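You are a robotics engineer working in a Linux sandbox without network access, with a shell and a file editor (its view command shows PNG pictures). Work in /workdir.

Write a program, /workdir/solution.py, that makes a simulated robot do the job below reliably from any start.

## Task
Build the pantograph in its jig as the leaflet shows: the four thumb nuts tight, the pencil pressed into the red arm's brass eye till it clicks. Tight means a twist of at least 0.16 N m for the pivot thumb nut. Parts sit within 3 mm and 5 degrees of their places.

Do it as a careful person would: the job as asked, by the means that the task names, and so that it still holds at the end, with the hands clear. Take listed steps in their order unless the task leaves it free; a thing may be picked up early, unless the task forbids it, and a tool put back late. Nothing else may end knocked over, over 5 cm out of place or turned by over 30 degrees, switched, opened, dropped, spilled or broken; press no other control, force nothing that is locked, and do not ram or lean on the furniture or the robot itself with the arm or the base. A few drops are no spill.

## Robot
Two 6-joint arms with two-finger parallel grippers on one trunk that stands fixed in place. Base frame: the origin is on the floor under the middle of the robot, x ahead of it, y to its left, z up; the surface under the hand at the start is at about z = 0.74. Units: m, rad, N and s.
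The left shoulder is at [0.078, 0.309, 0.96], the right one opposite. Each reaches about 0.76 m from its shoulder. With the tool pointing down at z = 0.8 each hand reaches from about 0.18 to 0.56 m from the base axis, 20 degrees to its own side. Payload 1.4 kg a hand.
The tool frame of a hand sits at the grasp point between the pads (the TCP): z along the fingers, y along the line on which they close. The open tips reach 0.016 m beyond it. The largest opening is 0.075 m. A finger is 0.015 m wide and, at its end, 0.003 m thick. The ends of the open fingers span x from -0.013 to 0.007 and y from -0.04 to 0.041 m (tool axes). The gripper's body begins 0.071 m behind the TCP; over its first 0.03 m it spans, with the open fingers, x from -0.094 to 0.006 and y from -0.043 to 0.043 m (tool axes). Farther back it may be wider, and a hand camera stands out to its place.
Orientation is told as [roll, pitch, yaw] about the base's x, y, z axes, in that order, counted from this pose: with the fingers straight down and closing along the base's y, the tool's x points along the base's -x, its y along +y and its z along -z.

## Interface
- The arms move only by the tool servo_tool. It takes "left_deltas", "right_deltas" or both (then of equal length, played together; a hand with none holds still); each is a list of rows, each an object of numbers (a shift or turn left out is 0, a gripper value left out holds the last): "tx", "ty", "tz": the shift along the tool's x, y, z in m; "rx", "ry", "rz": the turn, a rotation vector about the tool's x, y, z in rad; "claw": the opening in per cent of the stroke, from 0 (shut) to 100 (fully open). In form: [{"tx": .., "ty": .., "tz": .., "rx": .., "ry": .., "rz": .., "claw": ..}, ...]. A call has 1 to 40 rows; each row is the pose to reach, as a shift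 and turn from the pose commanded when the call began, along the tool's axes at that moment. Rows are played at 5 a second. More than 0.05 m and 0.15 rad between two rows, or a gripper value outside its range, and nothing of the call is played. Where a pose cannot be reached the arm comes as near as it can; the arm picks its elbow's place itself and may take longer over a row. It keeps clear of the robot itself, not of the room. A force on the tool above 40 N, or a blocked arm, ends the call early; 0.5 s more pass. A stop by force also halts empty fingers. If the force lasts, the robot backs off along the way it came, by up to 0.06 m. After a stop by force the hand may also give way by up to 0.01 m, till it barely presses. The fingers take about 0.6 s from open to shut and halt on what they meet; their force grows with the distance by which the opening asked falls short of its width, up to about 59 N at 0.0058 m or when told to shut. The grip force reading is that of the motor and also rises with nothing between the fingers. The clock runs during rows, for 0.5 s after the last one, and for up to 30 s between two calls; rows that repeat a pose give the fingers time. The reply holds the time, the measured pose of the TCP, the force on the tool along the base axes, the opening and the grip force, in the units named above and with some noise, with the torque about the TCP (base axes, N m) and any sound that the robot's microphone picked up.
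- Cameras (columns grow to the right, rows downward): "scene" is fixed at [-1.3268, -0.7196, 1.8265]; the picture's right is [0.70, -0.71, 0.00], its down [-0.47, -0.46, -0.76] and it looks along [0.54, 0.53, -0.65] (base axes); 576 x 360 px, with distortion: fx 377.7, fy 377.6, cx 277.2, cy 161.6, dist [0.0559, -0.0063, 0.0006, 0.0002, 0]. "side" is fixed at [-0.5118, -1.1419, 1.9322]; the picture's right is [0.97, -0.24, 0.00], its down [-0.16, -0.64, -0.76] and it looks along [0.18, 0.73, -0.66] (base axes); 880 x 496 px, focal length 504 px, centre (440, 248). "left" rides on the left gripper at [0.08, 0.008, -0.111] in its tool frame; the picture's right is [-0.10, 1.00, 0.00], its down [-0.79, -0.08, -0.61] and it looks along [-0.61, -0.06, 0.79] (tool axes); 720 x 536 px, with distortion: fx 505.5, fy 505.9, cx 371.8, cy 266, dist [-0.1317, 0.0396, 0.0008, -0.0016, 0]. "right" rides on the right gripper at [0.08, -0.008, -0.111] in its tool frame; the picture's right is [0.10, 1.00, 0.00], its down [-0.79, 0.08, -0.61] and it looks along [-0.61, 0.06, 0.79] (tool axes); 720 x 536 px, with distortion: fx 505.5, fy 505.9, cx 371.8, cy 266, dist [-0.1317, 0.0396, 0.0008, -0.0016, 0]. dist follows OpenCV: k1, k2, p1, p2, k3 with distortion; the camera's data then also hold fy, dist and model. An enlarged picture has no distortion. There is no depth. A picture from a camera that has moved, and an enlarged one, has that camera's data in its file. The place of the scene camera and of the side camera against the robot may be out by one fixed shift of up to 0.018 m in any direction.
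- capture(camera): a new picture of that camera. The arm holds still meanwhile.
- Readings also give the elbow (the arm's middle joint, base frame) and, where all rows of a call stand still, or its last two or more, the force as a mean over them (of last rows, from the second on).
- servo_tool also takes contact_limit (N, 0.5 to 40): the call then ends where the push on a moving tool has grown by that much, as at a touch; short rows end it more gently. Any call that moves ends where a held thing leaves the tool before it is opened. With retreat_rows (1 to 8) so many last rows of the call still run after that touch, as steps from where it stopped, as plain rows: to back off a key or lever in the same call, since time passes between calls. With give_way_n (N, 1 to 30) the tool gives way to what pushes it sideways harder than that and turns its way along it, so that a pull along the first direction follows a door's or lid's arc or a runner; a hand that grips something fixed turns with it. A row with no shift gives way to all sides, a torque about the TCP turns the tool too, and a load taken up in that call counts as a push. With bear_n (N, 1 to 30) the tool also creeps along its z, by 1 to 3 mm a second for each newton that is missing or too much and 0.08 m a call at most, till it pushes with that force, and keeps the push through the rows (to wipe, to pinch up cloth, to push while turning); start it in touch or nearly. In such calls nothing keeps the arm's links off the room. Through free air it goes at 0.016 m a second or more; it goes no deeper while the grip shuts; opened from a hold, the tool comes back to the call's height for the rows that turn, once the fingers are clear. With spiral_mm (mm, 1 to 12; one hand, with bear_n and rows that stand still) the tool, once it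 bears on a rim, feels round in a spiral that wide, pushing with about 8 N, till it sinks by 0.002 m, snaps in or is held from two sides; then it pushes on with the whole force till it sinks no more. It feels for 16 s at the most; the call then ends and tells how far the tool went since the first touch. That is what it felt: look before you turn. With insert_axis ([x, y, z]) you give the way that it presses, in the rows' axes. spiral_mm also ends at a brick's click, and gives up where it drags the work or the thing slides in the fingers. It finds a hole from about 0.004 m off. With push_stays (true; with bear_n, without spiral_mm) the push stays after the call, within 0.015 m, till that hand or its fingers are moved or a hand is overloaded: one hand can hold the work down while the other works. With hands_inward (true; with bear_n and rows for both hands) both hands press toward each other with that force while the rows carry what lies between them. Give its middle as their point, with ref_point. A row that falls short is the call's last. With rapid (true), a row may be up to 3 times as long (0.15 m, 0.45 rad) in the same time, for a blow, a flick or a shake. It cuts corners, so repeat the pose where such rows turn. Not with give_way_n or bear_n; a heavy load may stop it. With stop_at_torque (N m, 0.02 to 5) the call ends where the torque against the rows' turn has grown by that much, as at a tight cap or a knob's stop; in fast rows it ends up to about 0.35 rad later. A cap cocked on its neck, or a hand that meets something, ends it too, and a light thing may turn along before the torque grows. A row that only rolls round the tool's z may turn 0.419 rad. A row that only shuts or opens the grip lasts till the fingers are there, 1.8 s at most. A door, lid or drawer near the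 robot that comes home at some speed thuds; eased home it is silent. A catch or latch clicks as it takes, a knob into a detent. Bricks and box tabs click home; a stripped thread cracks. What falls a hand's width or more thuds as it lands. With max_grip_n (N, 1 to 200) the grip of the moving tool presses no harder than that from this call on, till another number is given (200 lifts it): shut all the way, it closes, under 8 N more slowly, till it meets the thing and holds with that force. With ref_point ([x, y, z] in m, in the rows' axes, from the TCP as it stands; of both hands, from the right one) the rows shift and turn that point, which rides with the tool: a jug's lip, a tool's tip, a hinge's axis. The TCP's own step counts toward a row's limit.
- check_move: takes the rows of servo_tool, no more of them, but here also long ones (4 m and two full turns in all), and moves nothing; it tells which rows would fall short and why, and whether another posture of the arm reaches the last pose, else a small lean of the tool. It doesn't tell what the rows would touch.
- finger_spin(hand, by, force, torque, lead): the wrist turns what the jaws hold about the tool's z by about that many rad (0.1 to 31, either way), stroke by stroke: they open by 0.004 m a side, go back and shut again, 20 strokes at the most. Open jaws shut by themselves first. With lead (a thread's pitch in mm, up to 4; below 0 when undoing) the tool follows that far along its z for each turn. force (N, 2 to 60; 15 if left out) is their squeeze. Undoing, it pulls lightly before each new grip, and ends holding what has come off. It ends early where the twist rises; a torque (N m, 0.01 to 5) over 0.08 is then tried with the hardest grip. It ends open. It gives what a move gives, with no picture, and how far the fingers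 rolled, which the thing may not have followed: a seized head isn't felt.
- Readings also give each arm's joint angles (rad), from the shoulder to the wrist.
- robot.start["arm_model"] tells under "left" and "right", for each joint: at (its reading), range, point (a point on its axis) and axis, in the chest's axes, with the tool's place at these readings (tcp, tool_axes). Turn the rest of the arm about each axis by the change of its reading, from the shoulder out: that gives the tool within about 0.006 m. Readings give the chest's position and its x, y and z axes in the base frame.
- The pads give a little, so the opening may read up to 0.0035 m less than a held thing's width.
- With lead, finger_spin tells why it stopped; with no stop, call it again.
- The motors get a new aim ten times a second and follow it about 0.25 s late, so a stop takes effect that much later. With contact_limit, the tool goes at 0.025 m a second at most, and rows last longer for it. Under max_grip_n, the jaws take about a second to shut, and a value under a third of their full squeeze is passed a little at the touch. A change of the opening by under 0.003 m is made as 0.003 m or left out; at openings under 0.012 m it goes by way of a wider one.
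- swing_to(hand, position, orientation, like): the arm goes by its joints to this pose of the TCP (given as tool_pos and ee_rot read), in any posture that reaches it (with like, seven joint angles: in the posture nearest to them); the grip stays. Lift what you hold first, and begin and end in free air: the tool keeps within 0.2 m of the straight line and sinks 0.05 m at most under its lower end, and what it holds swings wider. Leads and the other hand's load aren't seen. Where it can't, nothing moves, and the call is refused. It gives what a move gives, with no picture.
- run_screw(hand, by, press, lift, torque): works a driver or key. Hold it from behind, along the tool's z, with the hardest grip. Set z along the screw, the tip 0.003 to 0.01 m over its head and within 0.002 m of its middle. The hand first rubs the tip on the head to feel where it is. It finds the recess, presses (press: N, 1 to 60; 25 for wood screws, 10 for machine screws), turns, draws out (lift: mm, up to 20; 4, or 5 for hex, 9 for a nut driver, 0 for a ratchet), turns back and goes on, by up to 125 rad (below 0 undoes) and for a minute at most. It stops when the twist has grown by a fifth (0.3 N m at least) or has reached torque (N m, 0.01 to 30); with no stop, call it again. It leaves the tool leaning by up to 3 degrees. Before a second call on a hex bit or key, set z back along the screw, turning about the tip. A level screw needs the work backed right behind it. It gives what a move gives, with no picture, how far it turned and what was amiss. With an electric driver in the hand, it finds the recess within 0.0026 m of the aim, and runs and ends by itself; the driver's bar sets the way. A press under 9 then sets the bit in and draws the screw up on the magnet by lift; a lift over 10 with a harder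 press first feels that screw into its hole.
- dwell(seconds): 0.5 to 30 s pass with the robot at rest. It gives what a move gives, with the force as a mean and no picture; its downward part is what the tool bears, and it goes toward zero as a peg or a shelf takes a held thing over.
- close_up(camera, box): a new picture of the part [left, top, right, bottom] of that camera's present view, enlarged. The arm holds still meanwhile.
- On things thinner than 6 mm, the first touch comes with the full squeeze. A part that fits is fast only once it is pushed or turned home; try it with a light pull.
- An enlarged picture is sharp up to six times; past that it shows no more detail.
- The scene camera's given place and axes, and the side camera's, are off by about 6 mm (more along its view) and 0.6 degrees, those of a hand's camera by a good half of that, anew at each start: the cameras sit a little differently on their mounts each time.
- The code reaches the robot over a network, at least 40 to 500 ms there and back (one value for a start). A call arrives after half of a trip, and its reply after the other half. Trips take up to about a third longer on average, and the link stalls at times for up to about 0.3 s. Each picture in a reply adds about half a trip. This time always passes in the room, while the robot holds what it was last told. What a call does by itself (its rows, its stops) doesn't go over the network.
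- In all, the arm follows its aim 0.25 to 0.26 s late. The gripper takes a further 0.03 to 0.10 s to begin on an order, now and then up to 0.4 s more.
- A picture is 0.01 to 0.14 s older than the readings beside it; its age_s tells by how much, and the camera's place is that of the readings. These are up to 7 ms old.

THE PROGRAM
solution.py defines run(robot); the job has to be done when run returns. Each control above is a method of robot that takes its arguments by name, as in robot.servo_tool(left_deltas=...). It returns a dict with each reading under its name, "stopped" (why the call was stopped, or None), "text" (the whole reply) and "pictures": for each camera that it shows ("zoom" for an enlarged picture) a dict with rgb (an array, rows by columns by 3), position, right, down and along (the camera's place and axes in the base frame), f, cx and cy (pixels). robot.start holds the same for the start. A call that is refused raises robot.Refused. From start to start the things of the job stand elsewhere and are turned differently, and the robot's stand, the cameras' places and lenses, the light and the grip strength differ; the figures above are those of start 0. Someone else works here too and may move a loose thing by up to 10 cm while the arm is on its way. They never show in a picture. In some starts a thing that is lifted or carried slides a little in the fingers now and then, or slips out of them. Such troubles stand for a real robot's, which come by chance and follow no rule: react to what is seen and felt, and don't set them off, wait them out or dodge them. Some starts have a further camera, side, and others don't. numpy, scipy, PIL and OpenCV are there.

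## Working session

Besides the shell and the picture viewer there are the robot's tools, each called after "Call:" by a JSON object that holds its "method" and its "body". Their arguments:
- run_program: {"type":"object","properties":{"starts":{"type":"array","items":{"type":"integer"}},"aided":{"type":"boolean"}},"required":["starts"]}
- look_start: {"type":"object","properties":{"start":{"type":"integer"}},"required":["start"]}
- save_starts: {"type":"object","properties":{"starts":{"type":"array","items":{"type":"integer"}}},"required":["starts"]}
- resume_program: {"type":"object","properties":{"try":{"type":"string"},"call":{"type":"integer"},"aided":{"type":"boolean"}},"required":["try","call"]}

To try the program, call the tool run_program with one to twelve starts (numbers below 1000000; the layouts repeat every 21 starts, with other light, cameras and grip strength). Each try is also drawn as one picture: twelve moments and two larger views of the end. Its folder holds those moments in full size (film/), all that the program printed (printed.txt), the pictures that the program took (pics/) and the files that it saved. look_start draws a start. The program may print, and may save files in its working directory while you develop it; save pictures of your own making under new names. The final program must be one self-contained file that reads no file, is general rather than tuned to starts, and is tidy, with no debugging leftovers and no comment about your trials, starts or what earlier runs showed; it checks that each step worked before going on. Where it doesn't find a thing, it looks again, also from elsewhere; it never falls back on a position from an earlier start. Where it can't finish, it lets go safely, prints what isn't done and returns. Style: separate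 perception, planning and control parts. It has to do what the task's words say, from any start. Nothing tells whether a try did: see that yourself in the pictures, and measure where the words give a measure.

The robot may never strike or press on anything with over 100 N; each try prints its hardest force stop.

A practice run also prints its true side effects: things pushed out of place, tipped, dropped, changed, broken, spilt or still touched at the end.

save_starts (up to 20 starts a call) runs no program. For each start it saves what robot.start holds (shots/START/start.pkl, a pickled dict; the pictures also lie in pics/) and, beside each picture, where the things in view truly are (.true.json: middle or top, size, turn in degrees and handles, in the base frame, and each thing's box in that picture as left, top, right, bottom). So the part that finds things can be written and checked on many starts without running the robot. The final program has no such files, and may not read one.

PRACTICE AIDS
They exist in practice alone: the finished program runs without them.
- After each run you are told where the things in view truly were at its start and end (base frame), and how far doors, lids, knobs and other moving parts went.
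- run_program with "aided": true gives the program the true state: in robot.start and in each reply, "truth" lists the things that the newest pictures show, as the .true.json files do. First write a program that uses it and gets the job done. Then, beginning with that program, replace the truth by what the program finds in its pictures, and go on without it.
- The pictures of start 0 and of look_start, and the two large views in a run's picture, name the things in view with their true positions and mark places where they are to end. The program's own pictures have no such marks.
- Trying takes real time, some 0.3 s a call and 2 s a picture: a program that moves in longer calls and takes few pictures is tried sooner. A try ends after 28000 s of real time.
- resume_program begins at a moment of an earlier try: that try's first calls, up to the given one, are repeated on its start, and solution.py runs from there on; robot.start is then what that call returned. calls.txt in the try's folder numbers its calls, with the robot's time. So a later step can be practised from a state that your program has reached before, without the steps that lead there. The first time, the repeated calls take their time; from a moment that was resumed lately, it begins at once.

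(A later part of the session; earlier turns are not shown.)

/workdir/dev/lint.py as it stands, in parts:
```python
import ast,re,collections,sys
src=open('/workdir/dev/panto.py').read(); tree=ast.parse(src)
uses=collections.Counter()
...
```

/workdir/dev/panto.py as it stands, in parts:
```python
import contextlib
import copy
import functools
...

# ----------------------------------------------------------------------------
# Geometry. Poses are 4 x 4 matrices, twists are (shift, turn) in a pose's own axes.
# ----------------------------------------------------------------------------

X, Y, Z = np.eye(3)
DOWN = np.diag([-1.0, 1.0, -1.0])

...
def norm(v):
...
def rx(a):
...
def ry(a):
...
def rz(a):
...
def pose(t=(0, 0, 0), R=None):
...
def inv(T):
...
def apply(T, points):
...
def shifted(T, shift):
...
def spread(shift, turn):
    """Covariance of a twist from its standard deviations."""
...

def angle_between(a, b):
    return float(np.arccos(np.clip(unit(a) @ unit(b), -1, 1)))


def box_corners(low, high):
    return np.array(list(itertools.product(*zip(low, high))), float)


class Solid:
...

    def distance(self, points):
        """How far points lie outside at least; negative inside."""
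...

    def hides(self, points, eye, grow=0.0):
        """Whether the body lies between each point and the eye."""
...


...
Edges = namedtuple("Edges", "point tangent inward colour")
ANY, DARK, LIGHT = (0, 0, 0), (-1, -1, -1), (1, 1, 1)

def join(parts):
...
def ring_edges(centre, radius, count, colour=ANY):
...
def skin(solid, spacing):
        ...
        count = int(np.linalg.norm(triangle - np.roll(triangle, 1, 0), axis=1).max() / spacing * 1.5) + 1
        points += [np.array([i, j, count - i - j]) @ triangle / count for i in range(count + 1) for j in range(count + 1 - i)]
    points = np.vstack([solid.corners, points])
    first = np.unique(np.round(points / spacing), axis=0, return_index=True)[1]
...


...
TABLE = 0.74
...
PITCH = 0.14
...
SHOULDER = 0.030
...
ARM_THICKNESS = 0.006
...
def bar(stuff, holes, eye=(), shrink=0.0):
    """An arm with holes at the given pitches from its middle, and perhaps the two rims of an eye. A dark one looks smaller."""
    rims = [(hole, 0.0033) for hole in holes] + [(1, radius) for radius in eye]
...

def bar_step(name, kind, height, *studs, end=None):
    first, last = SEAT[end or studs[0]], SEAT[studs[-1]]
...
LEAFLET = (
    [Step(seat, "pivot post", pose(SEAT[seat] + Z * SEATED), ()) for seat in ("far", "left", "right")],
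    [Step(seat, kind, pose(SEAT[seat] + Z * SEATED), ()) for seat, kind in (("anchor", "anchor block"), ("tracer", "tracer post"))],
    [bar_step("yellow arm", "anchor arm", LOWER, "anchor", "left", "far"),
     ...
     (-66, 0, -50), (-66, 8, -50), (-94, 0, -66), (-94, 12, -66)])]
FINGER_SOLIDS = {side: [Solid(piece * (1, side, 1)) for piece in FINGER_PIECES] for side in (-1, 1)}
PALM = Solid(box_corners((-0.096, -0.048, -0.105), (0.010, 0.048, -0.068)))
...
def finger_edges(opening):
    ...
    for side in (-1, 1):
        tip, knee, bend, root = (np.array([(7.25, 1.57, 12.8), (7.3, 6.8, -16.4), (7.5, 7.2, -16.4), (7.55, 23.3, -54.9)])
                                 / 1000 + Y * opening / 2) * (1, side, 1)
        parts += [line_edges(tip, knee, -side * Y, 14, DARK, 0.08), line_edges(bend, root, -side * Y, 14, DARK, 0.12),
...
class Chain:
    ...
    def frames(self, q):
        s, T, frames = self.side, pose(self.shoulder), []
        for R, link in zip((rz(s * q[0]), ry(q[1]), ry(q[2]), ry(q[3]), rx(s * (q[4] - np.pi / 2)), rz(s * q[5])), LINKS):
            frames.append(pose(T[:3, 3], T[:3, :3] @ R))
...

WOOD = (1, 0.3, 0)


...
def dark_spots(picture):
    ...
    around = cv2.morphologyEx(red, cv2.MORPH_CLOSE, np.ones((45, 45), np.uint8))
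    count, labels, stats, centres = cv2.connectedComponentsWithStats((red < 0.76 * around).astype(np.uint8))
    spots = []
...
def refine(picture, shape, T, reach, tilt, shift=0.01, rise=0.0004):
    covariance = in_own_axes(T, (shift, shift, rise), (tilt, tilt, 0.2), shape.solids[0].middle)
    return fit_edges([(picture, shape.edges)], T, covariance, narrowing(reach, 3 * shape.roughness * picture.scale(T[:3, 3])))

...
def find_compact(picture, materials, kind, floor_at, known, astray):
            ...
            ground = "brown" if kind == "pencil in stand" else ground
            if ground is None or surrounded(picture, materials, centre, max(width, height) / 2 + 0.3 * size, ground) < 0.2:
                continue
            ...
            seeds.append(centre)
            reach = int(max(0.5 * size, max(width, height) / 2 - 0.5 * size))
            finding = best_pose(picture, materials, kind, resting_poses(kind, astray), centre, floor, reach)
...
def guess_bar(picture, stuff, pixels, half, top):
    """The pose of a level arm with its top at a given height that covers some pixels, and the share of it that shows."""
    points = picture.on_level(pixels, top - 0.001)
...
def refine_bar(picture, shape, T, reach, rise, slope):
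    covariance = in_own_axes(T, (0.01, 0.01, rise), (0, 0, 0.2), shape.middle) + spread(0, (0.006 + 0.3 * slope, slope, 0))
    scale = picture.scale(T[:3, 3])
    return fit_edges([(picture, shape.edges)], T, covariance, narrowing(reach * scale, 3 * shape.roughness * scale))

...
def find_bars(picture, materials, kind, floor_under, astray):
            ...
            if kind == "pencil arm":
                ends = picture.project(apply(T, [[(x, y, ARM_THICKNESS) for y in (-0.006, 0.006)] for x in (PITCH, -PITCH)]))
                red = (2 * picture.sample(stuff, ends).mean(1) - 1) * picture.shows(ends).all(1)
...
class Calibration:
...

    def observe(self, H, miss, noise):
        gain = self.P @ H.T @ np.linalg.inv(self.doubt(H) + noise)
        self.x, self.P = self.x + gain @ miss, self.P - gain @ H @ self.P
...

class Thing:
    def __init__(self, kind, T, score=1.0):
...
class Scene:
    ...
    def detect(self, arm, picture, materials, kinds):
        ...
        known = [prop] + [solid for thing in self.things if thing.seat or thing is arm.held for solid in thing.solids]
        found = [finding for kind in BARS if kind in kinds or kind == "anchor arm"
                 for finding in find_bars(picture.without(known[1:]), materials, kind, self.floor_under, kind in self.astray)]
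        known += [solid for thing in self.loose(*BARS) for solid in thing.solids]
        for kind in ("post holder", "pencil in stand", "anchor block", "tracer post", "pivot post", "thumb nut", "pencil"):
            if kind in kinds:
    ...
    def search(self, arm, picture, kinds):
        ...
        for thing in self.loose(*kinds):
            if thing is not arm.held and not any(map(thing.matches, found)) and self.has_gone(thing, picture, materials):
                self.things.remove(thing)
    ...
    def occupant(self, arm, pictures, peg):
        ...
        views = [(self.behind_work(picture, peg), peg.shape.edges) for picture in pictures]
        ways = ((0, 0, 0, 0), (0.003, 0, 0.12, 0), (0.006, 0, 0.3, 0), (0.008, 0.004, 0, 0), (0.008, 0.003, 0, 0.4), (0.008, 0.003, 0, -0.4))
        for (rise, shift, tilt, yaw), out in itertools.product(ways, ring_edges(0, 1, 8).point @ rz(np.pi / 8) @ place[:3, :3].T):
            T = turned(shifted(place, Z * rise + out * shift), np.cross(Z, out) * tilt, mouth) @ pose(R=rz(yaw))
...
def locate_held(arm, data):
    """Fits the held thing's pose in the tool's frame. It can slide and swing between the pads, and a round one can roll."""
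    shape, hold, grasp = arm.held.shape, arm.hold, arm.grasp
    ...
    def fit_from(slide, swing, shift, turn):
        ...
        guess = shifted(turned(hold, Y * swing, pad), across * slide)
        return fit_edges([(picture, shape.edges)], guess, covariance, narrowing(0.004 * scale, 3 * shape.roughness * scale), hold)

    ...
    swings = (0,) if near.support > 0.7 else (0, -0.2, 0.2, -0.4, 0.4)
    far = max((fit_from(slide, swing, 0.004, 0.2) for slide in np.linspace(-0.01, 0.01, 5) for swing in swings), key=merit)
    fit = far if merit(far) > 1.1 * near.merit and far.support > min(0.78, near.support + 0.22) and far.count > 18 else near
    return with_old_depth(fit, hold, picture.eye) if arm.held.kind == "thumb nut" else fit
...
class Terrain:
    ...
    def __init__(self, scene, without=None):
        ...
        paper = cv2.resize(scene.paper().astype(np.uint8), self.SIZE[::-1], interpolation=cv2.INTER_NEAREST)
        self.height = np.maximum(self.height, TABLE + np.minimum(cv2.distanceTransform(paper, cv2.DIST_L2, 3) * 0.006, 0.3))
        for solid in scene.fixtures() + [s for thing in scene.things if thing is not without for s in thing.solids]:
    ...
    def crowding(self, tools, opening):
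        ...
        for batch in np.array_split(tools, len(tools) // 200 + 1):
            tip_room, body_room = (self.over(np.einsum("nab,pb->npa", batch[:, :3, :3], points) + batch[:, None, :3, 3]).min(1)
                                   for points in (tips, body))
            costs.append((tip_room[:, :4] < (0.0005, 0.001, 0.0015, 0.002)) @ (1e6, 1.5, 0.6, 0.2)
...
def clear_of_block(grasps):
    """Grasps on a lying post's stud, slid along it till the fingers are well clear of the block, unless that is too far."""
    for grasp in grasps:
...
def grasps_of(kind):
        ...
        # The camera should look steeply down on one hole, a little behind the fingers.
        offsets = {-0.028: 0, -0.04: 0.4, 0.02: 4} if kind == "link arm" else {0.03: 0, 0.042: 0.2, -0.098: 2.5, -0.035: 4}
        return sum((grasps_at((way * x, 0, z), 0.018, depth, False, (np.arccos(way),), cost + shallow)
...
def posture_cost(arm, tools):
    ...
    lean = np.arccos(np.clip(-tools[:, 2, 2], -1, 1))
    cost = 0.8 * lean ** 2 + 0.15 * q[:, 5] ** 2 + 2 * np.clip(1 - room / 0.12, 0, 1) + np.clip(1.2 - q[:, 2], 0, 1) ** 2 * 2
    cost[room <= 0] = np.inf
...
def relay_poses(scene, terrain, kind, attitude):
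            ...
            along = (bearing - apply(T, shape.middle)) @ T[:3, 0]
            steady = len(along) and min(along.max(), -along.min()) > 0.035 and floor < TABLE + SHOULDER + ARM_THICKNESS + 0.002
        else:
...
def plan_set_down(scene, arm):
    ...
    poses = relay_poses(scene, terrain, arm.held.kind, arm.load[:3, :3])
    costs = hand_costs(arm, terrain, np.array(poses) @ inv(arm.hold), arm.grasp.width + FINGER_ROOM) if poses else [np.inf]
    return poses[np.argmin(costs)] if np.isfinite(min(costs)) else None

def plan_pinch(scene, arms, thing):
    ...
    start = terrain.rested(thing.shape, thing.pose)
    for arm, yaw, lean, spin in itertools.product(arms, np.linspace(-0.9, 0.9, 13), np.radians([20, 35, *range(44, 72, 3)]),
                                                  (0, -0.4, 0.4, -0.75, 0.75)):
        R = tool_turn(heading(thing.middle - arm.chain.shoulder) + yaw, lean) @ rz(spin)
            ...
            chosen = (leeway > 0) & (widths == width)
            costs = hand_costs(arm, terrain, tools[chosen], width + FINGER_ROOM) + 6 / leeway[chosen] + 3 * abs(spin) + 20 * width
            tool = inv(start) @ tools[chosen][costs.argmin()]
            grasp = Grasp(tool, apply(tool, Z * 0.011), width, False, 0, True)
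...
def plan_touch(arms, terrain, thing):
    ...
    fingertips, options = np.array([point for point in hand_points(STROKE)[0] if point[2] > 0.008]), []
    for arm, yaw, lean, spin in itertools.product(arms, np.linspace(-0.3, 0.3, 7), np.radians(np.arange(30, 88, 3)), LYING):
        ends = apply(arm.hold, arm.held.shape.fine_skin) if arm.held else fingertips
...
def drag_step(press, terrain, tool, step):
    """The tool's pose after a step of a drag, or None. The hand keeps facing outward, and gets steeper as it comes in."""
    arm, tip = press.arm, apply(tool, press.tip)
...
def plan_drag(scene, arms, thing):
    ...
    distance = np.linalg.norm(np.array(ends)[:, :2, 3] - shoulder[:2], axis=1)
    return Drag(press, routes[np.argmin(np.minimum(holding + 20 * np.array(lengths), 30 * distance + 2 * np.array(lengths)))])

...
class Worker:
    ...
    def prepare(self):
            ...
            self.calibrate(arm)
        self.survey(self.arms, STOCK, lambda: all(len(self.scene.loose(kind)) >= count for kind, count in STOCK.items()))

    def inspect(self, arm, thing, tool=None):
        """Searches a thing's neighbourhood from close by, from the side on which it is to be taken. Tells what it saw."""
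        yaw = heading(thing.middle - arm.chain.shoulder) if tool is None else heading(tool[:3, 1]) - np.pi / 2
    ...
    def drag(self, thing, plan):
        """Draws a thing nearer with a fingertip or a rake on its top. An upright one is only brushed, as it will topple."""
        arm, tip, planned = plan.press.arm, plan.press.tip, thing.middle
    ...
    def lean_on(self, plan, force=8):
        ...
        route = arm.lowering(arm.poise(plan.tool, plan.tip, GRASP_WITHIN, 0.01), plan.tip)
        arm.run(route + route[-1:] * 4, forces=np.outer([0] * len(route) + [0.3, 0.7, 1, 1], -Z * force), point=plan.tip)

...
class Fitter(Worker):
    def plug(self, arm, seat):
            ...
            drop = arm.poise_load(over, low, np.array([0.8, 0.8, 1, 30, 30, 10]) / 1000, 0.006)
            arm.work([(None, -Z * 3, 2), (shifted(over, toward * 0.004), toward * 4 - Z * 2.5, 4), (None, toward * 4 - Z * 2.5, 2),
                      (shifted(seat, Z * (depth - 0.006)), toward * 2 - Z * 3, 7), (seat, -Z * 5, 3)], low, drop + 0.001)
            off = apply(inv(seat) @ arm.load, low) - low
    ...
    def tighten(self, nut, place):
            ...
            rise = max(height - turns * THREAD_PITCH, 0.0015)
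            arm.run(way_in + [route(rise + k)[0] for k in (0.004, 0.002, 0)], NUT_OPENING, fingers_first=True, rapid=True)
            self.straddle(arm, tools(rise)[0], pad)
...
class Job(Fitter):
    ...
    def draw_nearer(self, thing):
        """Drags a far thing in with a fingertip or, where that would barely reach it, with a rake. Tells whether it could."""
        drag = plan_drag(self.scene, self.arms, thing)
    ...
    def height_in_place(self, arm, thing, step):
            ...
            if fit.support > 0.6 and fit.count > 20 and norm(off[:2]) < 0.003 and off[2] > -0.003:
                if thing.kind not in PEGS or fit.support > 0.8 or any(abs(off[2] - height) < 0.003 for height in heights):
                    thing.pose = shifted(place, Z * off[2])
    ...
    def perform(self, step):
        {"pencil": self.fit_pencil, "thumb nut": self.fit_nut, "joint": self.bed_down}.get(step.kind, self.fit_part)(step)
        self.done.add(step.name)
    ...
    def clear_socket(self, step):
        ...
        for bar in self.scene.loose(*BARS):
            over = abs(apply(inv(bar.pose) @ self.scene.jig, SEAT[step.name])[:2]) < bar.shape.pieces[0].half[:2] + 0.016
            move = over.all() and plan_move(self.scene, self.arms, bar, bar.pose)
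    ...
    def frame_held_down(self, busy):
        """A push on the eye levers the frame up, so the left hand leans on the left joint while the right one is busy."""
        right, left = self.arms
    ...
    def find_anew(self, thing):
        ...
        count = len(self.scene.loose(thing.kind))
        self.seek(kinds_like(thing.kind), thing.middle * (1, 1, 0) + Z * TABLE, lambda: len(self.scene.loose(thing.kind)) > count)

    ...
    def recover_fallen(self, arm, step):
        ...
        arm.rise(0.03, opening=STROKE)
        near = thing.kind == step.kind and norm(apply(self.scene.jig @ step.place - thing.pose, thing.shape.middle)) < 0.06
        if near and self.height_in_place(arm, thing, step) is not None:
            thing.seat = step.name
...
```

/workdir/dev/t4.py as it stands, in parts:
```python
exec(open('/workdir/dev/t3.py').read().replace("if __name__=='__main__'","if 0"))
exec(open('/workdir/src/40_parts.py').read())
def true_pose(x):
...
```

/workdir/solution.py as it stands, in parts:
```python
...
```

```bash
cd /workdir; python - <<'E'
import sys; sys.path.insert(0,'/workdir/dev'); from ed import *
cut('10_geometry.py','def angle_between(','def box_corners(','')
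cut('10_geometry.py','    def distance(self, points):','    def hides(','')
cut('45_calibration.py','\n    def observe(',None,'')
sub('15_shapes.py','ANY, DARK, LIGHT = (0, 0, 0), (-1, -1, -1), (1, 1, 1)','ANY, DARK = (0, 0, 0), (-1, -1, -1)')
sub('35_jig.py','count, labels, stats, centres = cv2','_, _, stats, centres = cv2')
sub('40_parts.py','count, labels, stats, centres = cv2','_, labels, stats, centres = cv2')
sub('35_jig.py','\nWOOD = (1, 0.3, 0)','''
# ----------------------------------------------------------------------------
# Perception: the jig, by its outline, sockets and screws
# ----------------------------------------------------------------------------

WOOD = (1, 0.3, 0)''')
sub('10_geometry.py','import contextlib\n','''"""Builds the pantograph in its jig, as the leaflet shows.

Perception fits edge models of the jig and the parts to the hand cameras' pictures, and learns from the jig
where each hand truly is. Planning chooses the hand, the grasp and the way for each part. Control moves the
soft arms and fits the parts. The job, at the end, goes through the leaflet and checks each step.
"""

import contextlib
''')
# long lines, by hand
sub('20_things.py','"""An arm with holes at the given pitches from its middle, and perhaps the two rims of an eye. A dark one looks smaller."""','"""An arm with holes at the given pitches from its middle, and perhaps an eye\'s rims. A dark one looks smaller."""')
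sub('40_parts.py','"""The pose of a level arm with its top at a given height that covers some pixels, and the share of it that shows."""','"""The pose of a level arm that covers some pixels with its top at a given height, and the share that shows."""')
sub('50_scene.py','"""Fits the held thing\'s pose in the tool\'s frame. It can slide and swing between the pads, and a round one can roll."""','"""Fits the held thing\'s pose in the tool\'s frame. It can slide and swing between the pads, or roll if round."""')
sub('62_grasps.py','"""Grasps on a lying post\'s stud, slid along it till the fingers are well clear of the block, unless that is too far."""','"""Grasps on a lying post\'s stud, slid along it till the fingers are clear of the block, unless that is too far."""')
sub('64_planner.py','"""The tool\'s pose after a step of a drag, or None. The hand keeps facing outward, and gets steeper as it comes in."""','"""The tool\'s pose after a step of a drag, or None. The hand keeps facing outward, and steepens as it comes in."""')
sub('80_worker.py','"""Searches a thing\'s neighbourhood from close by, from the side on which it is to be taken. Tells what it saw."""','"""Searches round a thing from close by, from the side on which it is to be taken. Tells what it saw."""')
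sub('80_worker.py','"""Draws a thing nearer with a fingertip or a rake on its top. An upright one is only brushed, as it will topple."""','"""Draws a thing nearer with a fingertip or a rake on its top. An upright one is only brushed, as it topples."""')
sub('90_job.py','"""Drags a far thing in with a fingertip or, where that would barely reach it, with a rake. Tells whether it could."""','"""Drags a far thing in with a fingertip or, where that barely reaches, with a rake. Tells whether it could."""')
sub('90_job.py','"""A push on the eye levers the frame up, so the left hand leans on the left joint while the right one is busy."""','"""A push on the eye levers the frame up, so the left hand leans on the left joint while the right one works."""')
sub('15_shapes.py','''        points += [np.array([i, j, count - i - j]) @ triangle / count for i in range(count + 1) for j in range(count + 1 - i)]''','''        points += [np.array([i, j, count - i - j]) @ triangle / count
                   for i in range(count + 1) for j in range(count + 1 - i)]''')
sub('20_things.py','''    [Step(seat, kind, pose(SEAT[seat] + Z * SEATED), ()) for seat, kind in (("anchor", "anchor block"), ("tracer", "tracer post"))],''','''    [peg_step("anchor", "anchor block"), peg_step("tracer", "tracer post")],''')
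sub('20_things.py','''    [Step(seat, "pivot post", pose(SEAT[seat] + Z * SEATED), ()) for seat in ("far", "left", "right")],''','''    [peg_step(seat, "pivot post") for seat in ("far", "left", "right")],''')
sub('20_things.py','def bar_step(','''def peg_step(seat, kind):
    return Step(seat, kind, pose(SEAT[seat] + Z * SEATED), ())


def bar_step(''')
sub('25_robot.py','''        tip, knee, bend, root = (np.array([(7.25, 1.57, 12.8), (7.3, 6.8, -16.4), (7.5, 7.2, -16.4), (7.55, 23.3, -54.9)])
                                 / 1000 + Y * opening / 2) * (1, side, 1)''','''        tip, knee, bend, root = (FINGER_FRONT + Y * opening / 2) * (1, side, 1)''')
sub('25_robot.py','FINGER_SOLIDS = {','FINGER_FRONT = np.array([(7.25, 1.57, 12.8), (7.3, 6.8, -16.4), (7.5, 7.2, -16.4), (7.55, 23.3, -54.9)]) / 1000\nFINGER_SOLIDS = {')
sub('25_robot.py','''        for R, link in zip((rz(s * q[0]), ry(q[1]), ry(q[2]), ry(q[3]), rx(s * (q[4] - np.pi / 2)), rz(s * q[5])), LINKS):''','''        turns = rz(s * q[0]), ry(q[1]), ry(q[2]), ry(q[3]), rx(s * (q[4] - np.pi / 2)), rz(s * q[5])
        for R, link in zip(turns, LINKS):''')
sub('40_parts.py','''    return fit_edges([(picture, shape.edges)], T, covariance, narrowing(reach, 3 * shape.roughness * picture.scale(T[:3, 3])))''','''    scale = picture.scale(T[:3, 3])
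    return fit_edges([(picture, shape.edges)], T, covariance, narrowing(reach, 3 * shape.roughness * scale))''')
sub('40_parts.py','''            if ground is None or surrounded(picture, materials, centre, max(width, height) / 2 + 0.3 * size, ground) < 0.2:''','''            radius = max(width, height) / 2
            if ground is None or surrounded(picture, materials, centre, radius + 0.3 * size, ground) < 0.2:''')
sub('40_parts.py','reach = int(max(0.5 * size, max(width, height) / 2 - 0.5 * size))','reach = int(max(0.5 * size, radius - 0.5 * size))')
sub('40_parts.py','''    covariance = in_own_axes(T, (0.01, 0.01, rise), (0, 0, 0.2), shape.middle) + spread(0, (0.006 + 0.3 * slope, slope, 0))''','''    covariance = in_own_axes(T, (0.01, 0.01, rise), (0, 0, 0.2), shape.middle)
    covariance += spread(0, (0.006 + 0.3 * slope, slope, 0))''')
sub('40_parts.py','''                ends = picture.project(apply(T, [[(x, y, ARM_THICKNESS) for y in (-0.006, 0.006)] for x in (PITCH, -PITCH)]))''','''                beside_eye = [[(x, y, ARM_THICKNESS) for y in (-0.006, 0.006)] for x in (PITCH, -PITCH)]
                ends = picture.project(apply(T, beside_eye))''')
sub('50_scene.py','''        found = [finding for kind in BARS if kind in kinds or kind == "anchor arm"
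                 for finding in find_bars(picture.without(known[1:]), materials, kind, self.floor_under, kind in self.astray)]''','''        unexplained = picture.without(known[1:])
        found = [finding for kind in BARS if kind in kinds or kind == "anchor arm"
                 for finding in find_bars(unexplained, materials, kind, self.floor_under, kind in self.astray)]''')
sub('50_scene.py','''        for kind in ("post holder", "pencil in stand", "anchor block", "tracer post", "pivot post", "thumb nut", "pencil"):''','''        for kind in LARGEST_FIRST:''')
sub('50_scene.py','''class Thing:''','''LARGEST_FIRST = ("post holder", "pencil in stand", "anchor block", "tracer post", "pivot post", "thumb nut", "pencil")
# How a peg may be caught in its socket: its rise, its shift, its tilt and its yaw.
PERCHES = ((0, 0, 0, 0), (0.003, 0, 0.12, 0), (0.006, 0, 0.3, 0),
           (0.008, 0.004, 0, 0), (0.008, 0.003, 0, 0.4), (0.008, 0.003, 0, -0.4))


class Thing:''')
sub('50_scene.py','''        ways = ((0, 0, 0, 0), (0.003, 0, 0.12, 0), (0.006, 0, 0.3, 0), (0.008, 0.004, 0, 0), (0.008, 0.003, 0, 0.4), (0.008, 0.003, 0, -0.4))
        for (rise, shift, tilt, yaw), out in itertools.product(ways, ring_edges(0, 1, 8).point @ rz(np.pi / 8) @ place[:3, :3].T):''','''        directions = ring_edges(0, 1, 8).point @ rz(np.pi / 8) @ place[:3, :3].T
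        for (rise, shift, tilt, yaw), out in itertools.product(PERCHES, directions):''')
sub('50_scene.py','''            if thing is not arm.held and not any(map(thing.matches, found)) and self.has_gone(thing, picture, materials):''','''            missed = thing is not arm.held and not any(map(thing.matches, found))
            if missed and self.has_gone(thing, picture, materials):''')
sub('50_scene.py','''        return fit_edges([(picture, shape.edges)], guess, covariance, narrowing(0.004 * scale, 3 * shape.roughness * scale), hold)''','''        reaches = narrowing(0.004 * scale, 3 * shape.roughness * scale)
        return fit_edges([(picture, shape.edges)], guess, covariance, reaches, hold)''')
sub('50_scene.py','''    far = max((fit_from(slide, swing, 0.004, 0.2) for slide in np.linspace(-0.01, 0.01, 5) for swing in swings), key=merit)
    fit = far if merit(far) > 1.1 * near.merit and far.support > min(0.78, near.support + 0.22) and far.count > 18 else near''','''    slides = np.linspace(-0.01, 0.01, 5)
    far = max((fit_from(slide, swing, 0.004, 0.2) for slide in slides for swing in swings), key=merit)
    slipped = merit(far) > 1.1 * near.merit and far.support > min(0.78, near.support + 0.22) and far.count > 18
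    fit = far if slipped else near''')
sub('60_terrain.py','''        self.height = np.maximum(self.height, TABLE + np.minimum(cv2.distanceTransform(paper, cv2.DIST_L2, 3) * 0.006, 0.3))''','''        leaflet = np.minimum(cv2.distanceTransform(paper, cv2.DIST_L2, 3) * 0.006, 0.3)
        self.height = np.maximum(self.height, TABLE + leaflet)''')
sub('60_terrain.py','''            tip_room, body_room = (self.over(np.einsum("nab,pb->npa", batch[:, :3, :3], points) + batch[:, None, :3, 3]).min(1)
                                   for points in (tips, body))''','''            turns, shifts = batch[:, :3, :3], batch[:, None, :3, 3]
            tip_room, body_room = (self.over(np.einsum("nab,pb->npa", turns, points) + shifts).min(1)
                                   for points in (tips, body))''')
sub('62_grasps.py','''        offsets = {-0.028: 0, -0.04: 0.4, 0.02: 4} if kind == "link arm" else {0.03: 0, 0.042: 0.2, -0.098: 2.5, -0.035: 4}''','''        short, long = {-0.028: 0, -0.04: 0.4, 0.02: 4}, {0.03: 0, 0.042: 0.2, -0.098: 2.5, -0.035: 4}
        offsets = short if kind == "link arm" else long''')
sub('64_planner.py','''    cost = 0.8 * lean ** 2 + 0.15 * q[:, 5] ** 2 + 2 * np.clip(1 - room / 0.12, 0, 1) + np.clip(1.2 - q[:, 2], 0, 1) ** 2 * 2''','''    stretch = np.clip(1.2 - q[:, 2], 0, 1)
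    cost = 0.8 * lean ** 2 + 0.15 * q[:, 5] ** 2 + 2 * np.clip(1 - room / 0.12, 0, 1) + 2 * stretch ** 2''')
sub('64_planner.py','''            steady = len(along) and min(along.max(), -along.min()) > 0.035 and floor < TABLE + SHOULDER + ARM_THICKNESS + 0.002''','''            balanced = len(along) and min(along.max(), -along.min()) > 0.035
            steady = balanced and floor < TABLE + SHOULDER + ARM_THICKNESS + 0.002''')
sub('64_planner.py','''    costs = hand_costs(arm, terrain, np.array(poses) @ inv(arm.hold), arm.grasp.width + FINGER_ROOM) if poses else [np.inf]
    return poses''','''    if not poses:
        return None
    costs = hand_costs(arm, terrain, np.array(poses) @ inv(arm.hold), arm.grasp.width + FINGER_ROOM)
    return poses''')
sub('64_planner.py','''    for arm, yaw, lean, spin in itertools.product(arms, np.linspace(-0.9, 0.9, 13), np.radians([20, 35, *range(44, 72, 3)]),
                                                  (0, -0.4, 0.4, -0.75, 0.75)):''','''    yaws, leans, spins = np.linspace(-0.9, 0.9, 13), np.radians([20, 35, *range(44, 72, 3)]), (0, -0.4, 0.4, -0.75, 0.75)
    for arm, yaw, lean, spin in itertools.product(arms, yaws, leans, spins):''')
sub('64_planner.py','''    yaws, leans, spins = np.linspace(-0.9, 0.9, 13), np.radians([20, 35, *range(44, 72, 3)]), (0, -0.4, 0.4, -0.75, 0.75)
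    for arm, yaw, lean, spin in itertools.product(arms, yaws, leans, spins):''','''    yaws, leans = np.linspace(-0.9, 0.9, 13), np.radians([20, 35, *range(44, 72, 3)])
    for arm, yaw, lean, spin in itertools.product(arms, yaws, leans, (0, -0.4, 0.4, -0.75, 0.75)):''')
sub('64_planner.py','''            costs = hand_costs(arm, terrain, tools[chosen], width + FINGER_ROOM) + 6 / leeway[chosen] + 3 * abs(spin) + 20 * width''','''            costs = hand_costs(arm, terrain, tools[chosen], width + FINGER_ROOM)
            costs += 6 / leeway[chosen] + 3 * abs(spin) + 20 * width''')
sub('64_planner.py','''    for arm, yaw, lean, spin in itertools.product(arms, np.linspace(-0.3, 0.3, 7), np.radians(np.arange(30, 88, 3)), LYING):''','''    yaws, leans = np.linspace(-0.3, 0.3, 7), np.radians(np.arange(30, 88, 3))
    for arm, yaw, lean, spin in itertools.product(arms, yaws, leans, LYING):''')
sub('64_planner.py','''    return Drag(press, routes[np.argmin(np.minimum(holding + 20 * np.array(lengths), 30 * distance + 2 * np.array(lengths)))])''','''    costs = np.minimum(holding + 20 * np.array(lengths), 30 * distance + 2 * np.array(lengths))
    return Drag(press, routes[costs.argmin()])''')
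sub('80_worker.py','''        self.survey(self.arms, STOCK, lambda: all(len(self.scene.loose(kind)) >= count for kind, count in STOCK.items()))''','''        self.survey(self.arms, STOCK, lambda: all(len(self.scene.loose(kind)) >= STOCK[kind] for kind in STOCK))''')
sub('80_worker.py','''        arm.run(route + route[-1:] * 4, forces=np.outer([0] * len(route) + [0.3, 0.7, 1, 1], -Z * force), point=plan.tip)''','''        forces = np.outer([0] * len(route) + [0.3, 0.7, 1, 1], -Z * force)
        arm.run(route + route[-1:] * 4, forces=forces, point=plan.tip)''')
sub('85_skills.py','''            arm.work([(None, -Z * 3, 2), (shifted(over, toward * 0.004), toward * 4 - Z * 2.5, 4), (None, toward * 4 - Z * 2.5, 2),
                      (shifted(seat, Z * (depth - 0.006)), toward * 2 - Z * 3, 7), (seat, -Z * 5, 3)], low, drop + 0.001)''','''            stages = [(None, -Z * 3, 2),
                      (shifted(over, toward * 0.004), toward * 4 - Z * 2.5, 4), (None, toward * 4 - Z * 2.5, 2),
                      (shifted(seat, Z * (depth - 0.006)), toward * 2 - Z * 3, 7), (seat, -Z * 5, 3)]
            arm.work(stages, low, drop + 0.001)''')
sub('85_skills.py','''            arm.run(way_in + [route(rise + k)[0] for k in (0.004, 0.002, 0)], NUT_OPENING, fingers_first=True, rapid=True)''','''            way_down = [route(rise + k)[0] for k in (0.004, 0.002, 0)]
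            arm.run(way_in + way_down, NUT_OPENING, fingers_first=True, rapid=True)''')
sub('90_job.py','''                if thing.kind not in PEGS or fit.support > 0.8 or any(abs(off[2] - height) < 0.003 for height in heights):''','''                again = any(abs(off[2] - height) < 0.003 for height in heights)
                if thing.kind not in PEGS or fit.support > 0.8 or again:''')
sub('90_job.py','''        {"pencil": self.fit_pencil, "thumb nut": self.fit_nut, "joint": self.bed_down}.get(step.kind, self.fit_part)(step)''','''        ways = {"pencil": self.fit_pencil, "thumb nut": self.fit_nut, "joint": self.bed_down}
        ways.get(step.kind, self.fit_part)(step)''')
sub('90_job.py','''            over = abs(apply(inv(bar.pose) @ self.scene.jig, SEAT[step.name])[:2]) < bar.shape.pieces[0].half[:2] + 0.016''','''            socket = apply(inv(bar.pose) @ self.scene.jig, SEAT[step.name])
            over = abs(socket[:2]) < bar.shape.pieces[0].half[:2] + 0.016''')
sub('90_job.py','''        self.seek(kinds_like(thing.kind), thing.middle * (1, 1, 0) + Z * TABLE, lambda: len(self.scene.loose(thing.kind)) > count)''','''        below = thing.middle * (1, 1, 0) + Z * TABLE
        self.seek(kinds_like(thing.kind), below, lambda: len(self.scene.loose(thing.kind)) > count)''')
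sub('90_job.py','''        near = thing.kind == step.kind and norm(apply(self.scene.jig @ step.place - thing.pose, thing.shape.middle)) < 0.06
        if near and self''','''        off = apply(self.scene.jig @ step.place - thing.pose, thing.shape.middle)
        if thing.kind == step.kind and norm(off) < 0.06 and self''')
E
python dev/build.py; cp dev/panto.py /tmp/before.py
cat > dev/wrapl.py <<'E'
import glob,re,ast
def split(line,stack0):
    stack=list(stack0); cands=[]; q=None
    for i,ch in enumerate(line):
        if q:
            if ch==q: q=None
            continue
        if ch in '"\'': q=ch
        elif ch in '([{': stack.append(i)
        elif ch in ')]}': stack.pop()
        elif ch==' ' and stack and 30<i<=120:
            rest=line[i+1:]
            if rest.startswith('for '): cands.append((len(stack)-0.5,i,stack[-1]))
            elif rest.startswith('if '): cands.append((len(stack)-0.2,i,stack[-1]))
            elif line[i-1]==',' and not re.search(r'for [\w, ]+,$',line[:i]): cands.append((len(stack),i,stack[-1]))
    ok=[c for c in cands if c[2]+1+len(line)-c[1]-1<=120]
    if not ok: return None
    d=min(c[0] for c in ok); ok=[c for c in ok if c[0]==d]
    c=ok[0] if d%1==0.5 else ok[-1]
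    return [line[:c[1]],' '*(c[2]+1)+line[c[1]+1:]]
for f in sorted(glob.glob('/workdir/src/*.py')):
    src=open(f).read(); out=[]; stack=[]; doc=False
    for line in src.split('\n'):
        n=line.count('"""')
        if doc or n or line.lstrip().startswith('#'):
            doc^=n%2==1; out.append(line); continue
        parts=[line]
        if len(line)>120:
            parts=split(line,stack) or [line]
            print('\n'.join(parts)+('  <<<< FAILED' if len(parts)==1 else ''))
        for p in parts:
            q=None
            for i,ch in enumerate(p):
                if q:
                    if ch==q: q=None
                elif ch in '"\'': q=ch
                elif ch in '([{': stack.append(i)
                elif ch in ')]}': stack.pop()
        out+=parts
    new='\n'.join(out); assert ast.dump(ast.parse(new))==ast.dump(ast.parse(src)); open(f,'w').write(new)
E
python dev/wrapl.py; python dev/build.py; python dev/lint.py 120; grep -n "\.distance(" dev/panto.py; python -c "
import sys; sys.path.insert(0,'dev'); sys.dont_write_bytecode=True; import panto"
```

```text
                         Round("steel", 0, 0.008, 0.0001, 0.0042, ends=(False, False)),
                         *stud(STUD_TOP, 0.0012, 0.0018)),
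    "anchor block": Shape(Block("teal", 0.032, 0.032, 0, SHOULDER, ANY, 0.0008, creases=True),
                          *stud(0.046, 0.002, 0.0016)),
        self.channels = {"light": green, "red": red - green, "blue": (blue - green) * (1 + 0.7 * glare),
                         "cyan": blue - red}
    fits = [refine(picture, shape, m.pose, max(3, 0.0025 * scale), 0.02 if abs(m.pose[2, 2]) > 0.9 else 0.08)
            for m in tried]
        cover = max(match_outline(picture, self.materials(arm, picture), peg.shape, fit.pose, 2).cover
                    for picture in pictures)
    tips, roots = (np.vstack([(points + Y * opening / 2) * (1, side, 1) for side in (-1, 1)])
                   for points in FINGER_SKINS)
    ends = [a + (b - a) * p / (p - q)
            for a, b, p, q in zip(TIP_OUTLINE, np.roll(TIP_OUTLINE, 1, 0), height, np.roll(height, 1))
                *grasps_at(Z * 0.025, 0.032, 0.005, False, tips=LYING),
                *grasps_at(Z * 0.017, 0.032, 0.005, False, tips=LYING)]
    tools = np.array([shifted(turned(tool, level(outward + np.pi / 2) * steeper, tip), step)
                      for steeper in (0, 0.03, 0.06)])
    tools = np.array([pose(point - R @ (mount[:3, 3] + sight * (distance + farther)), R)
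                      for farther in steps for R in turns])
        fallen = [thing for thing in found()
                  if self.failures[step.name] and norm((thing.middle - goal[:3, 3])[:2]) < 0.035]
unused []
2949 lines; >120: 0 >125: 0 >130: 0
```

```bash
cd /workdir; cp dev/harness_solution.py solution.py; cat solution.py; python dev/dg2.py 2>&1 | head -3
```

```text
exec(open('/workdir/dev/h.py').read())
def run(robot): play(robot, most=6)
055_start86 151 pivot post [ 743.8 -110.2  758.9] move None 1.3s
   drag ('right', np.float64(-0.0), array([ 4.6,  1.5, 35. ]), '[ 744 -114  835] L81 y111', '[ 684 -123  833] L54 y108', array([ 0.32,  1.53,  0.68, -0.39,  1.42, -1.54])) 3.9s
0.01831812461160289 anchor block [ 364 -278  788] L1 y-20 [[ 0.    1.    0.    0.  ]
```

Call:
{"method": "run_program", "body": {"starts": [107,109,111,112,113,97,94,95,96,98,99,100]}}

```text
start 107: the program ran to its end; ended at 2258 s after 1105 calls; force stops 0; side effects: none; picture: runs/058_start107/film.png
truly, at the start (base frame, m): pivot post middle [0.759, -0.074, 0.767], turned -139.0 degrees; tracer post middle [0.423, -0.196, 0.749], turned 96.0 degrees; pivot post middle [0.65, -0.066, 0.767], turned -115.0 degrees; pivot post middle [0.592, -0.122, 0.767], turned 155.0 degrees; anchor block middle [0.4, -0.285, 0.763], turned -13.0 degrees; anchor arm middle [0.466, 0.417, 0.759], turned 156.0 degrees; link arm middle [0.482, 0.453, 0.759], turned 156.0 degrees; pencil arm middle [0.498, 0.49, 0.759], turned 156.0 degrees; link arm middle [0.514, 0.527, 0.759], turned 156.0 degrees; pivot thumb nut middle [0.335, 0.046, 0.747], turned -175.0 degrees; pivot thumb nut middle [0.676, -0.265, 0.747], turned -5.0 degrees; pivot thumb nut middle [0.351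, -0.163, 0.747], turned 162.0 degrees; pivot thumb nut middle [0.341, -0.045, 0.747], turned -148.0 degrees; pencil stand middle [0.494, -0.315, 0.762], turned -65.0 degrees; post holder middle [0.565, -0.205, 0.749], turned -90.0 degrees; arm rest middle [0.49, 0.472, 0.748], turned -114.0 degrees
truly, at the end (base frame, m): pivot post middle [0.5, 0.04, 0.771], turned 88.0 degrees; tracer post middle [0.393, 0.13, 0.771], turned -2.0 degrees; pivot post middle [0.5, 0.22, 0.771], turned -92.0 degrees; pivot post middle [0.607, 0.13, 0.771], turned 179.0 degrees; anchor block middle [0.393, 0.31, 0.767], turned 90.0 degrees; anchor arm middle [0.5, 0.22, 0.777], turned 140.0 degrees; link arm middle [0.446, 0.085, 0.777], turned 140.0 degrees; pencil arm middle [0.5, 0.04, 0.783], turned -140.0 degrees; link arm middle [0.446, 0.175, 0.783], turned -140.0 degrees; pivot thumb nut middle [0.5, 0.22, 0.793], turned 145.0 degrees; pivot thumb nut middle [0.5, 0.04, 0.793], turned 1.0 degrees; pivot thumb nut middle [0.607, 0.13, 0.793], turned 165.0 degrees; pivot thumb nut middle [0.393, 0.13, 0.793], turned 164.0 degrees; pantograph pencil middle [0.392, -0.05, 0.786], turned -15.0 degrees; arm rest middle [0.49, 0.472, 0.748], turned -114.0 degrees; pencil stand middle [0.492, -0.316, 0.762], turned -65.0 degrees
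                                                                                                                                                                                                                                                                                                                                                                                                                                                                                                                                                                                                                                                                                                                                                                                                                                                                                                                                                                                                                                                                                                                                                                                                                                                                                                                                                                                                                                                                                                                                                                                                                                                                                                                                                                                                                                                                                                                                                                                                                                                                                                                                                                                                                                                                                                                                                                                                                                                                                                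                                        RESULT 2258s {'left': 1, 'right': 4, 'tracer': 2} undone []

start 109: the program ran to its end; ended at 2153 s after 1016 calls; force stops 0; side effects: none; picture: runs/058_start109/film.png
truly, at the start (base frame, m): pivot post middle [0.721, -0.389, 0.767], turned -29.0 degrees; tracer post middle [0.751, -0.222, 0.749], turned -165.0 degrees; pivot post middle [0.579, -0.261, 0.767], turned 107.0 degrees; pivot post middle [0.453, -0.27, 0.767], turned 13.0 degrees; anchor block middle [0.81, -0.268, 0.763], turned -150.0 degrees; anchor arm middle [0.565, 0.259, 0.759], turned 179.0 degrees; link arm middle [0.565, 0.299, 0.759], turned 179.0 degrees; pencil arm middle [0.566, 0.339, 0.759], turned 179.0 degrees; link arm middle [0.566, 0.379, 0.759], turned 179.0 degrees; pivot thumb nut middle [0.737, -0.443, 0.747], turned 18.0 degrees; pivot thumb nut middle [0.446, -0.476, 0.747], turned -36.0 degrees; pivot thumb nut middle [0.491, -0.332, 0.747], turned 172.0 degrees; pivot thumb nut middle [0.373, -0.063, 0.747], turned -100.0 degrees; pantograph pencil middle [0.43, -0.413, 0.783], turned -111.0 degrees; brass thumb nut middle [0.455, 0.56, 0.747], turned -90.0 degrees; pencil stand middle [0.43, -0.413, 0.762], turned -111.0 degrees
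truly, at the end (base frame, m): pivot post middle [0.55, -0.11, 0.771], turned -1.0 degrees; tracer post middle [0.443, -0.02, 0.771], turned -2.0 degrees; pivot post middle [0.55, 0.07, 0.771], turned 179.0 degrees; pivot post middle [0.657, -0.02, 0.771], turned -1.0 degrees; anchor block middle [0.443, 0.159, 0.767], turned -90.0 degrees; anchor arm middle [0.55, 0.069, 0.777], turned 140.0 degrees; link arm middle [0.497, -0.065, 0.777], turned 140.0 degrees; pencil arm middle [0.551, -0.11, 0.783], turned -140.0 degrees; link arm middle [0.496, 0.025, 0.783], turned -140.0 degrees; pivot thumb nut middle [0.443, -0.02, 0.793], turned -32.0 degrees; pivot thumb nut middle [0.55, -0.11, 0.793], turned 5.0 degrees; pivot thumb nut middle [0.657, -0.02, 0.793], turned 176.0 degrees; pivot thumb nut middle [0.55, 0.07, 0.793], turned -123.0 degrees; pantograph pencil middle [0.443, -0.2, 0.786], turned -75.0 degrees; pencil stand middle [0.429, -0.414, 0.762], turned -111.0 degrees; brass thumb nut middle [0.455, 0.56, 0.747], turned -90.0 degrees
                                                                                                                                                                                                                                                                                                                                                                                                                                                                                                                                                                                                                                                                                                                                                                                                                                                                                                                                                                                                                                                                                                                                                                                                                                                                                                                                                                                     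                                                                                                                                                                                                                                                                                                                                                                                                                                                                                                                                                                                                                                                                                                                                                                                                                                                                                                                                                                                                                                                                                                                                                                       RESULT 2152s {'far joint': 1} undone []

start 111: the program ran to its end; ended at 1383 s after 621 calls; force stops 0; side effects: none; picture: runs/058_start111/film.png
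truly, at the start (base frame, m): pivot post middle [0.704, -0.07, 0.767], turned -96.0 degrees; tracer post middle [0.626, -0.207, 0.749], turned 74.0 degrees; pivot post middle [0.739, -0.038, 0.749], turned 62.0 degrees; pivot post middle [0.424, -0.248, 0.767], turned -113.0 degrees; anchor block middle [0.737, -0.339, 0.763], turned 158.0 degrees; anchor arm middle [0.555, 0.305, 0.759], turned 180.0 degrees; link arm middle [0.555, 0.345, 0.759], turned 180.0 degrees; pencil arm middle [0.555, 0.385, 0.759], turned 180.0 degrees; link arm middle [0.555, 0.425, 0.759], turned 180.0 degrees; pivot thumb nut middle [0.593, -0.384, 0.747], turned -19.0 degrees; pivot thumb nut middle [0.405, -0.427, 0.747], turned -120.0 degrees; pivot thumb nut middle [0.392, -0.191, 0.747], turned 69.0 degrees; pivot thumb nut middle [0.374, -0.308, 0.747], turned -121.0 degrees; pantograph pencil middle [0.515, -0.395, 0.783], turned -90.0 degrees; pencil stand middle [0.515, -0.395, 0.762], turned -90.0 degrees; brass thumb nut middle [0.455, 0.61, 0.747], turned -90.0 degrees
truly, at the end (base frame, m): pivot post middle [0.55, 0.12, 0.771], turned -90.0 degrees; tracer post middle [0.626, -0.207, 0.749], turned 74.0 degrees; pivot post middle [0.694, -0.144, 0.749], turned 68.0 degrees; pivot post middle [0.657, 0.03, 0.771], turned -90.0 degrees; anchor block middle [0.736, -0.339, 0.763], turned 158.0 degrees; anchor arm middle [0.555, 0.305, 0.759], turned 180.0 degrees; link arm middle [0.555, 0.345, 0.759], turned 180.0 degrees; pencil arm middle [0.555, 0.385, 0.759], turned 180.0 degrees; link arm middle [0.555, 0.425, 0.759], turned 180.0 degrees; pivot thumb nut middle [0.593, -0.384, 0.747], turned -19.0 degrees; pivot thumb nut middle [0.405, -0.427, 0.747],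 turned -120.0 degrees; pivot thumb nut middle [0.392, -0.191, 0.747], turned 69.0 degrees; pivot thumb nut middle [0.374, -0.308, 0.747], turned -121.0 degrees; pantograph pencil middle [0.515, -0.395, 0.783], turned -90.0 degrees; pencil stand middle [0.515, -0.395, 0.762], turned -90.0 degrees; brass thumb nut middle [0.455, 0.61, 0.747], turned -90.0 degrees
                                                                                                                                                                                                                                                                                                                                                                                                                                                                                                                                                                                                                                                                                                                                                                                                                                                                                                                                                                                                                                                                                                                                                                                                                                                                                                                                                                                                                                                                                                                                                                                                                                                                                                                                                                                                                                                                                                                                                                                                                                                                                                                   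                                                                                                                                                                                                                            RESULT 1383s {'left': 1, 'right': 6} undone ['right', 'anchor', 'tracer', 'yellow arm', 'lower link', 'red arm', 'upper link', 'far nut', 'left nut', 'right nut', 'tracer nut', 'pencil', 'far joint', 'left joint', 'right joint', 'tracer joint']

start 112: the program ran to its end; ended at 1710 s after 873 calls; force stops 0; side effects: none; picture: runs/058_start112/film.png
truly, at the start (base frame, m): pivot post middle [0.355, -0.393, 0.767], turned -41.0 degrees; tracer post middle [0.693, -0.36, 0.749], turned -59.0 degrees; pivot post middle [0.359, -0.301, 0.767], turned 150.0 degrees; pivot post middle [0.676, -0.271, 0.767], turned -115.0 degrees; anchor block middle [0.492, -0.446, 0.763], turned 133.0 degrees; anchor arm middle [0.39, 0.278, 0.759], turned 167.0 degrees; link arm middle [0.399, 0.317, 0.759], turned 167.0 degrees; pencil arm middle [0.408, 0.356, 0.759], turned 167.0 degrees; link arm middle [0.416, 0.395, 0.759], turned 167.0 degrees; pivot thumb nut middle [0.303, -0.37, 0.747], turned 109.0 degrees; pivot thumb nut middle [0.308, -0.282, 0.747], turned -30.0 degrees; pivot thumb nut middle [0.609, -0.439, 0.747], turned -117.0 degrees; pivot thumb nut middle [0.403, -0.278, 0.747], turned 173.0 degrees; pantograph pencil middle [0.416, -0.453, 0.783], turned -67.0 degrees; arm rest middle [0.403, 0.336, 0.748], turned -103.0 degrees; brass thumb nut middle [0.355, 0.56, 0.747], turned -90.0 degrees
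truly, at the end (base frame, m): pivot post middle [0.557, -0.02, 0.771], turned 0.0 degrees; tracer post middle [0.343, -0.02, 0.771], turned -92.0 degrees; pivot post middle [0.45, 0.07, 0.771], turned -92.0 degrees; pivot post middle [0.45, -0.11, 0.771], turned -92.0 degrees; anchor block middle [0.343, 0.16, 0.767], turned -180.0 degrees; anchor arm middle [0.45, 0.07, 0.777], turned 140.0 degrees; link arm middle [0.397, 0.025, 0.783], turned -140.0 degrees; pencil arm middle [0.45, -0.11, 0.783], turned -140.0 degrees; link arm middle [0.397, -0.065, 0.777], turned 140.0 degrees; pivot thumb nut middle [0.45, 0.07, 0.793], turned 176.0 degrees; pivot thumb nut middle [0.45, -0.11, 0.793], turned -56.0 degrees; pivot thumb nut middle [0.343, -0.02, 0.793], turned -101.0 degrees; pivot thumb nut middle [0.557, -0.02, 0.793], turned 157.0 degrees; pantograph pencil middle [0.344, -0.201, 0.786], turned -15.0 degrees; side upright middle [0.46, 0.585, 0.845], turned -90.0 degrees; pencil stand middle [0.417, -0.453, 0.762], turned -67.0 degrees
                                                                                                                                                                                                                                                                                                                                                                                                                                                                                                                                                                                                                                                                                                                                                                                                                                                                                                                                                                                                                                                                                                                                                                                                                                                                                                                                                                                      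                                                                                                                                                                                                                                                                                                                                                                                                                                                                                                                                                                                                                                                                                                                                                                                                                                                                                                                                                                                                                                                                                                                                                          RESULT 1710s {'tracer': 1, 'left nut': 1} undone []

start 113: the program ran to its end; ended at 2019 s after 1006 calls; force stops 0; side effects: none; picture: runs/058_start113/film.png
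truly, at the start (base frame, m): pivot post middle [0.394, -0.133, 0.767], turned 61.0 degrees; tracer post middle [0.482, -0.271, 0.749], turned 35.0 degrees; pivot post middle [0.444, -0.238, 0.767], turned -90.0 degrees; pivot post middle [0.751, 0.095, 0.767], turned -173.0 degrees; anchor block middle [0.376, -0.014, 0.763], turned -18.0 degrees; anchor arm middle [0.472, 0.417, 0.759], turned 156.0 degrees; link arm middle [0.488, 0.454, 0.759], turned 156.0 degrees; pencil arm middle [0.505, 0.49, 0.759], turned 156.0 degrees; link arm middle [0.521, 0.526, 0.759], turned 156.0 degrees; pivot thumb nut middle [0.442, -0.289, 0.747], turned -10.0 degrees; pivot thumb nut middle [0.714, -0.108, 0.747], turned -71.0 degrees; pivot thumb nut middle [0.752, -0.304, 0.747], turned -10.0 degrees; pivot thumb nut middle [0.402, -0.204, 0.747], turned 68.0 degrees; pantograph pencil middle [0.6, -0.309, 0.783], turned -94.0 degrees; arm rest middle [0.497, 0.472, 0.748], turned -114.0 degrees; pencil stand middle [0.6, -0.309, 0.762], turned -94.0 degrees
truly, at the end (base frame, m): pivot post middle [0.657, 0.13, 0.771], turned 89.0 degrees; tracer post middle [0.443, 0.13, 0.771], turned -2.0 degrees; pivot post middle [0.55, 0.22, 0.771], turned -2.0 degrees; pivot post middle [0.55, 0.04, 0.771], turned -180.0 degrees; anchor block middle [0.442, 0.309, 0.767], turned 0.0 degrees; anchor arm middle [0.549, 0.22, 0.777], turned 140.0 degrees; link arm middle [0.497, 0.085, 0.777], turned 140.0 degrees; pencil arm middle [0.55, 0.039, 0.783], turned -140.0 degrees; link arm middle [0.496, 0.175, 0.783], turned -140.0 degrees; pivot thumb nut middle [0.55, 0.22, 0.793], turned -41.0 degrees; pivot thumb nut middle [0.55, 0.04, 0.793], turned -101.0 degrees; pivot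 thumb nut middle [0.443, 0.13, 0.793], turned -53.0 degrees; pivot thumb nut middle [0.657, 0.13, 0.793], turned 90.0 degrees; pantograph pencil middle [0.443, -0.051, 0.786], turned -60.0 degrees; arm rest middle [0.497, 0.472, 0.748], turned -114.0 degrees; brass thumb nut middle [0.455, 0.71, 0.747], turned -90.0 degrees
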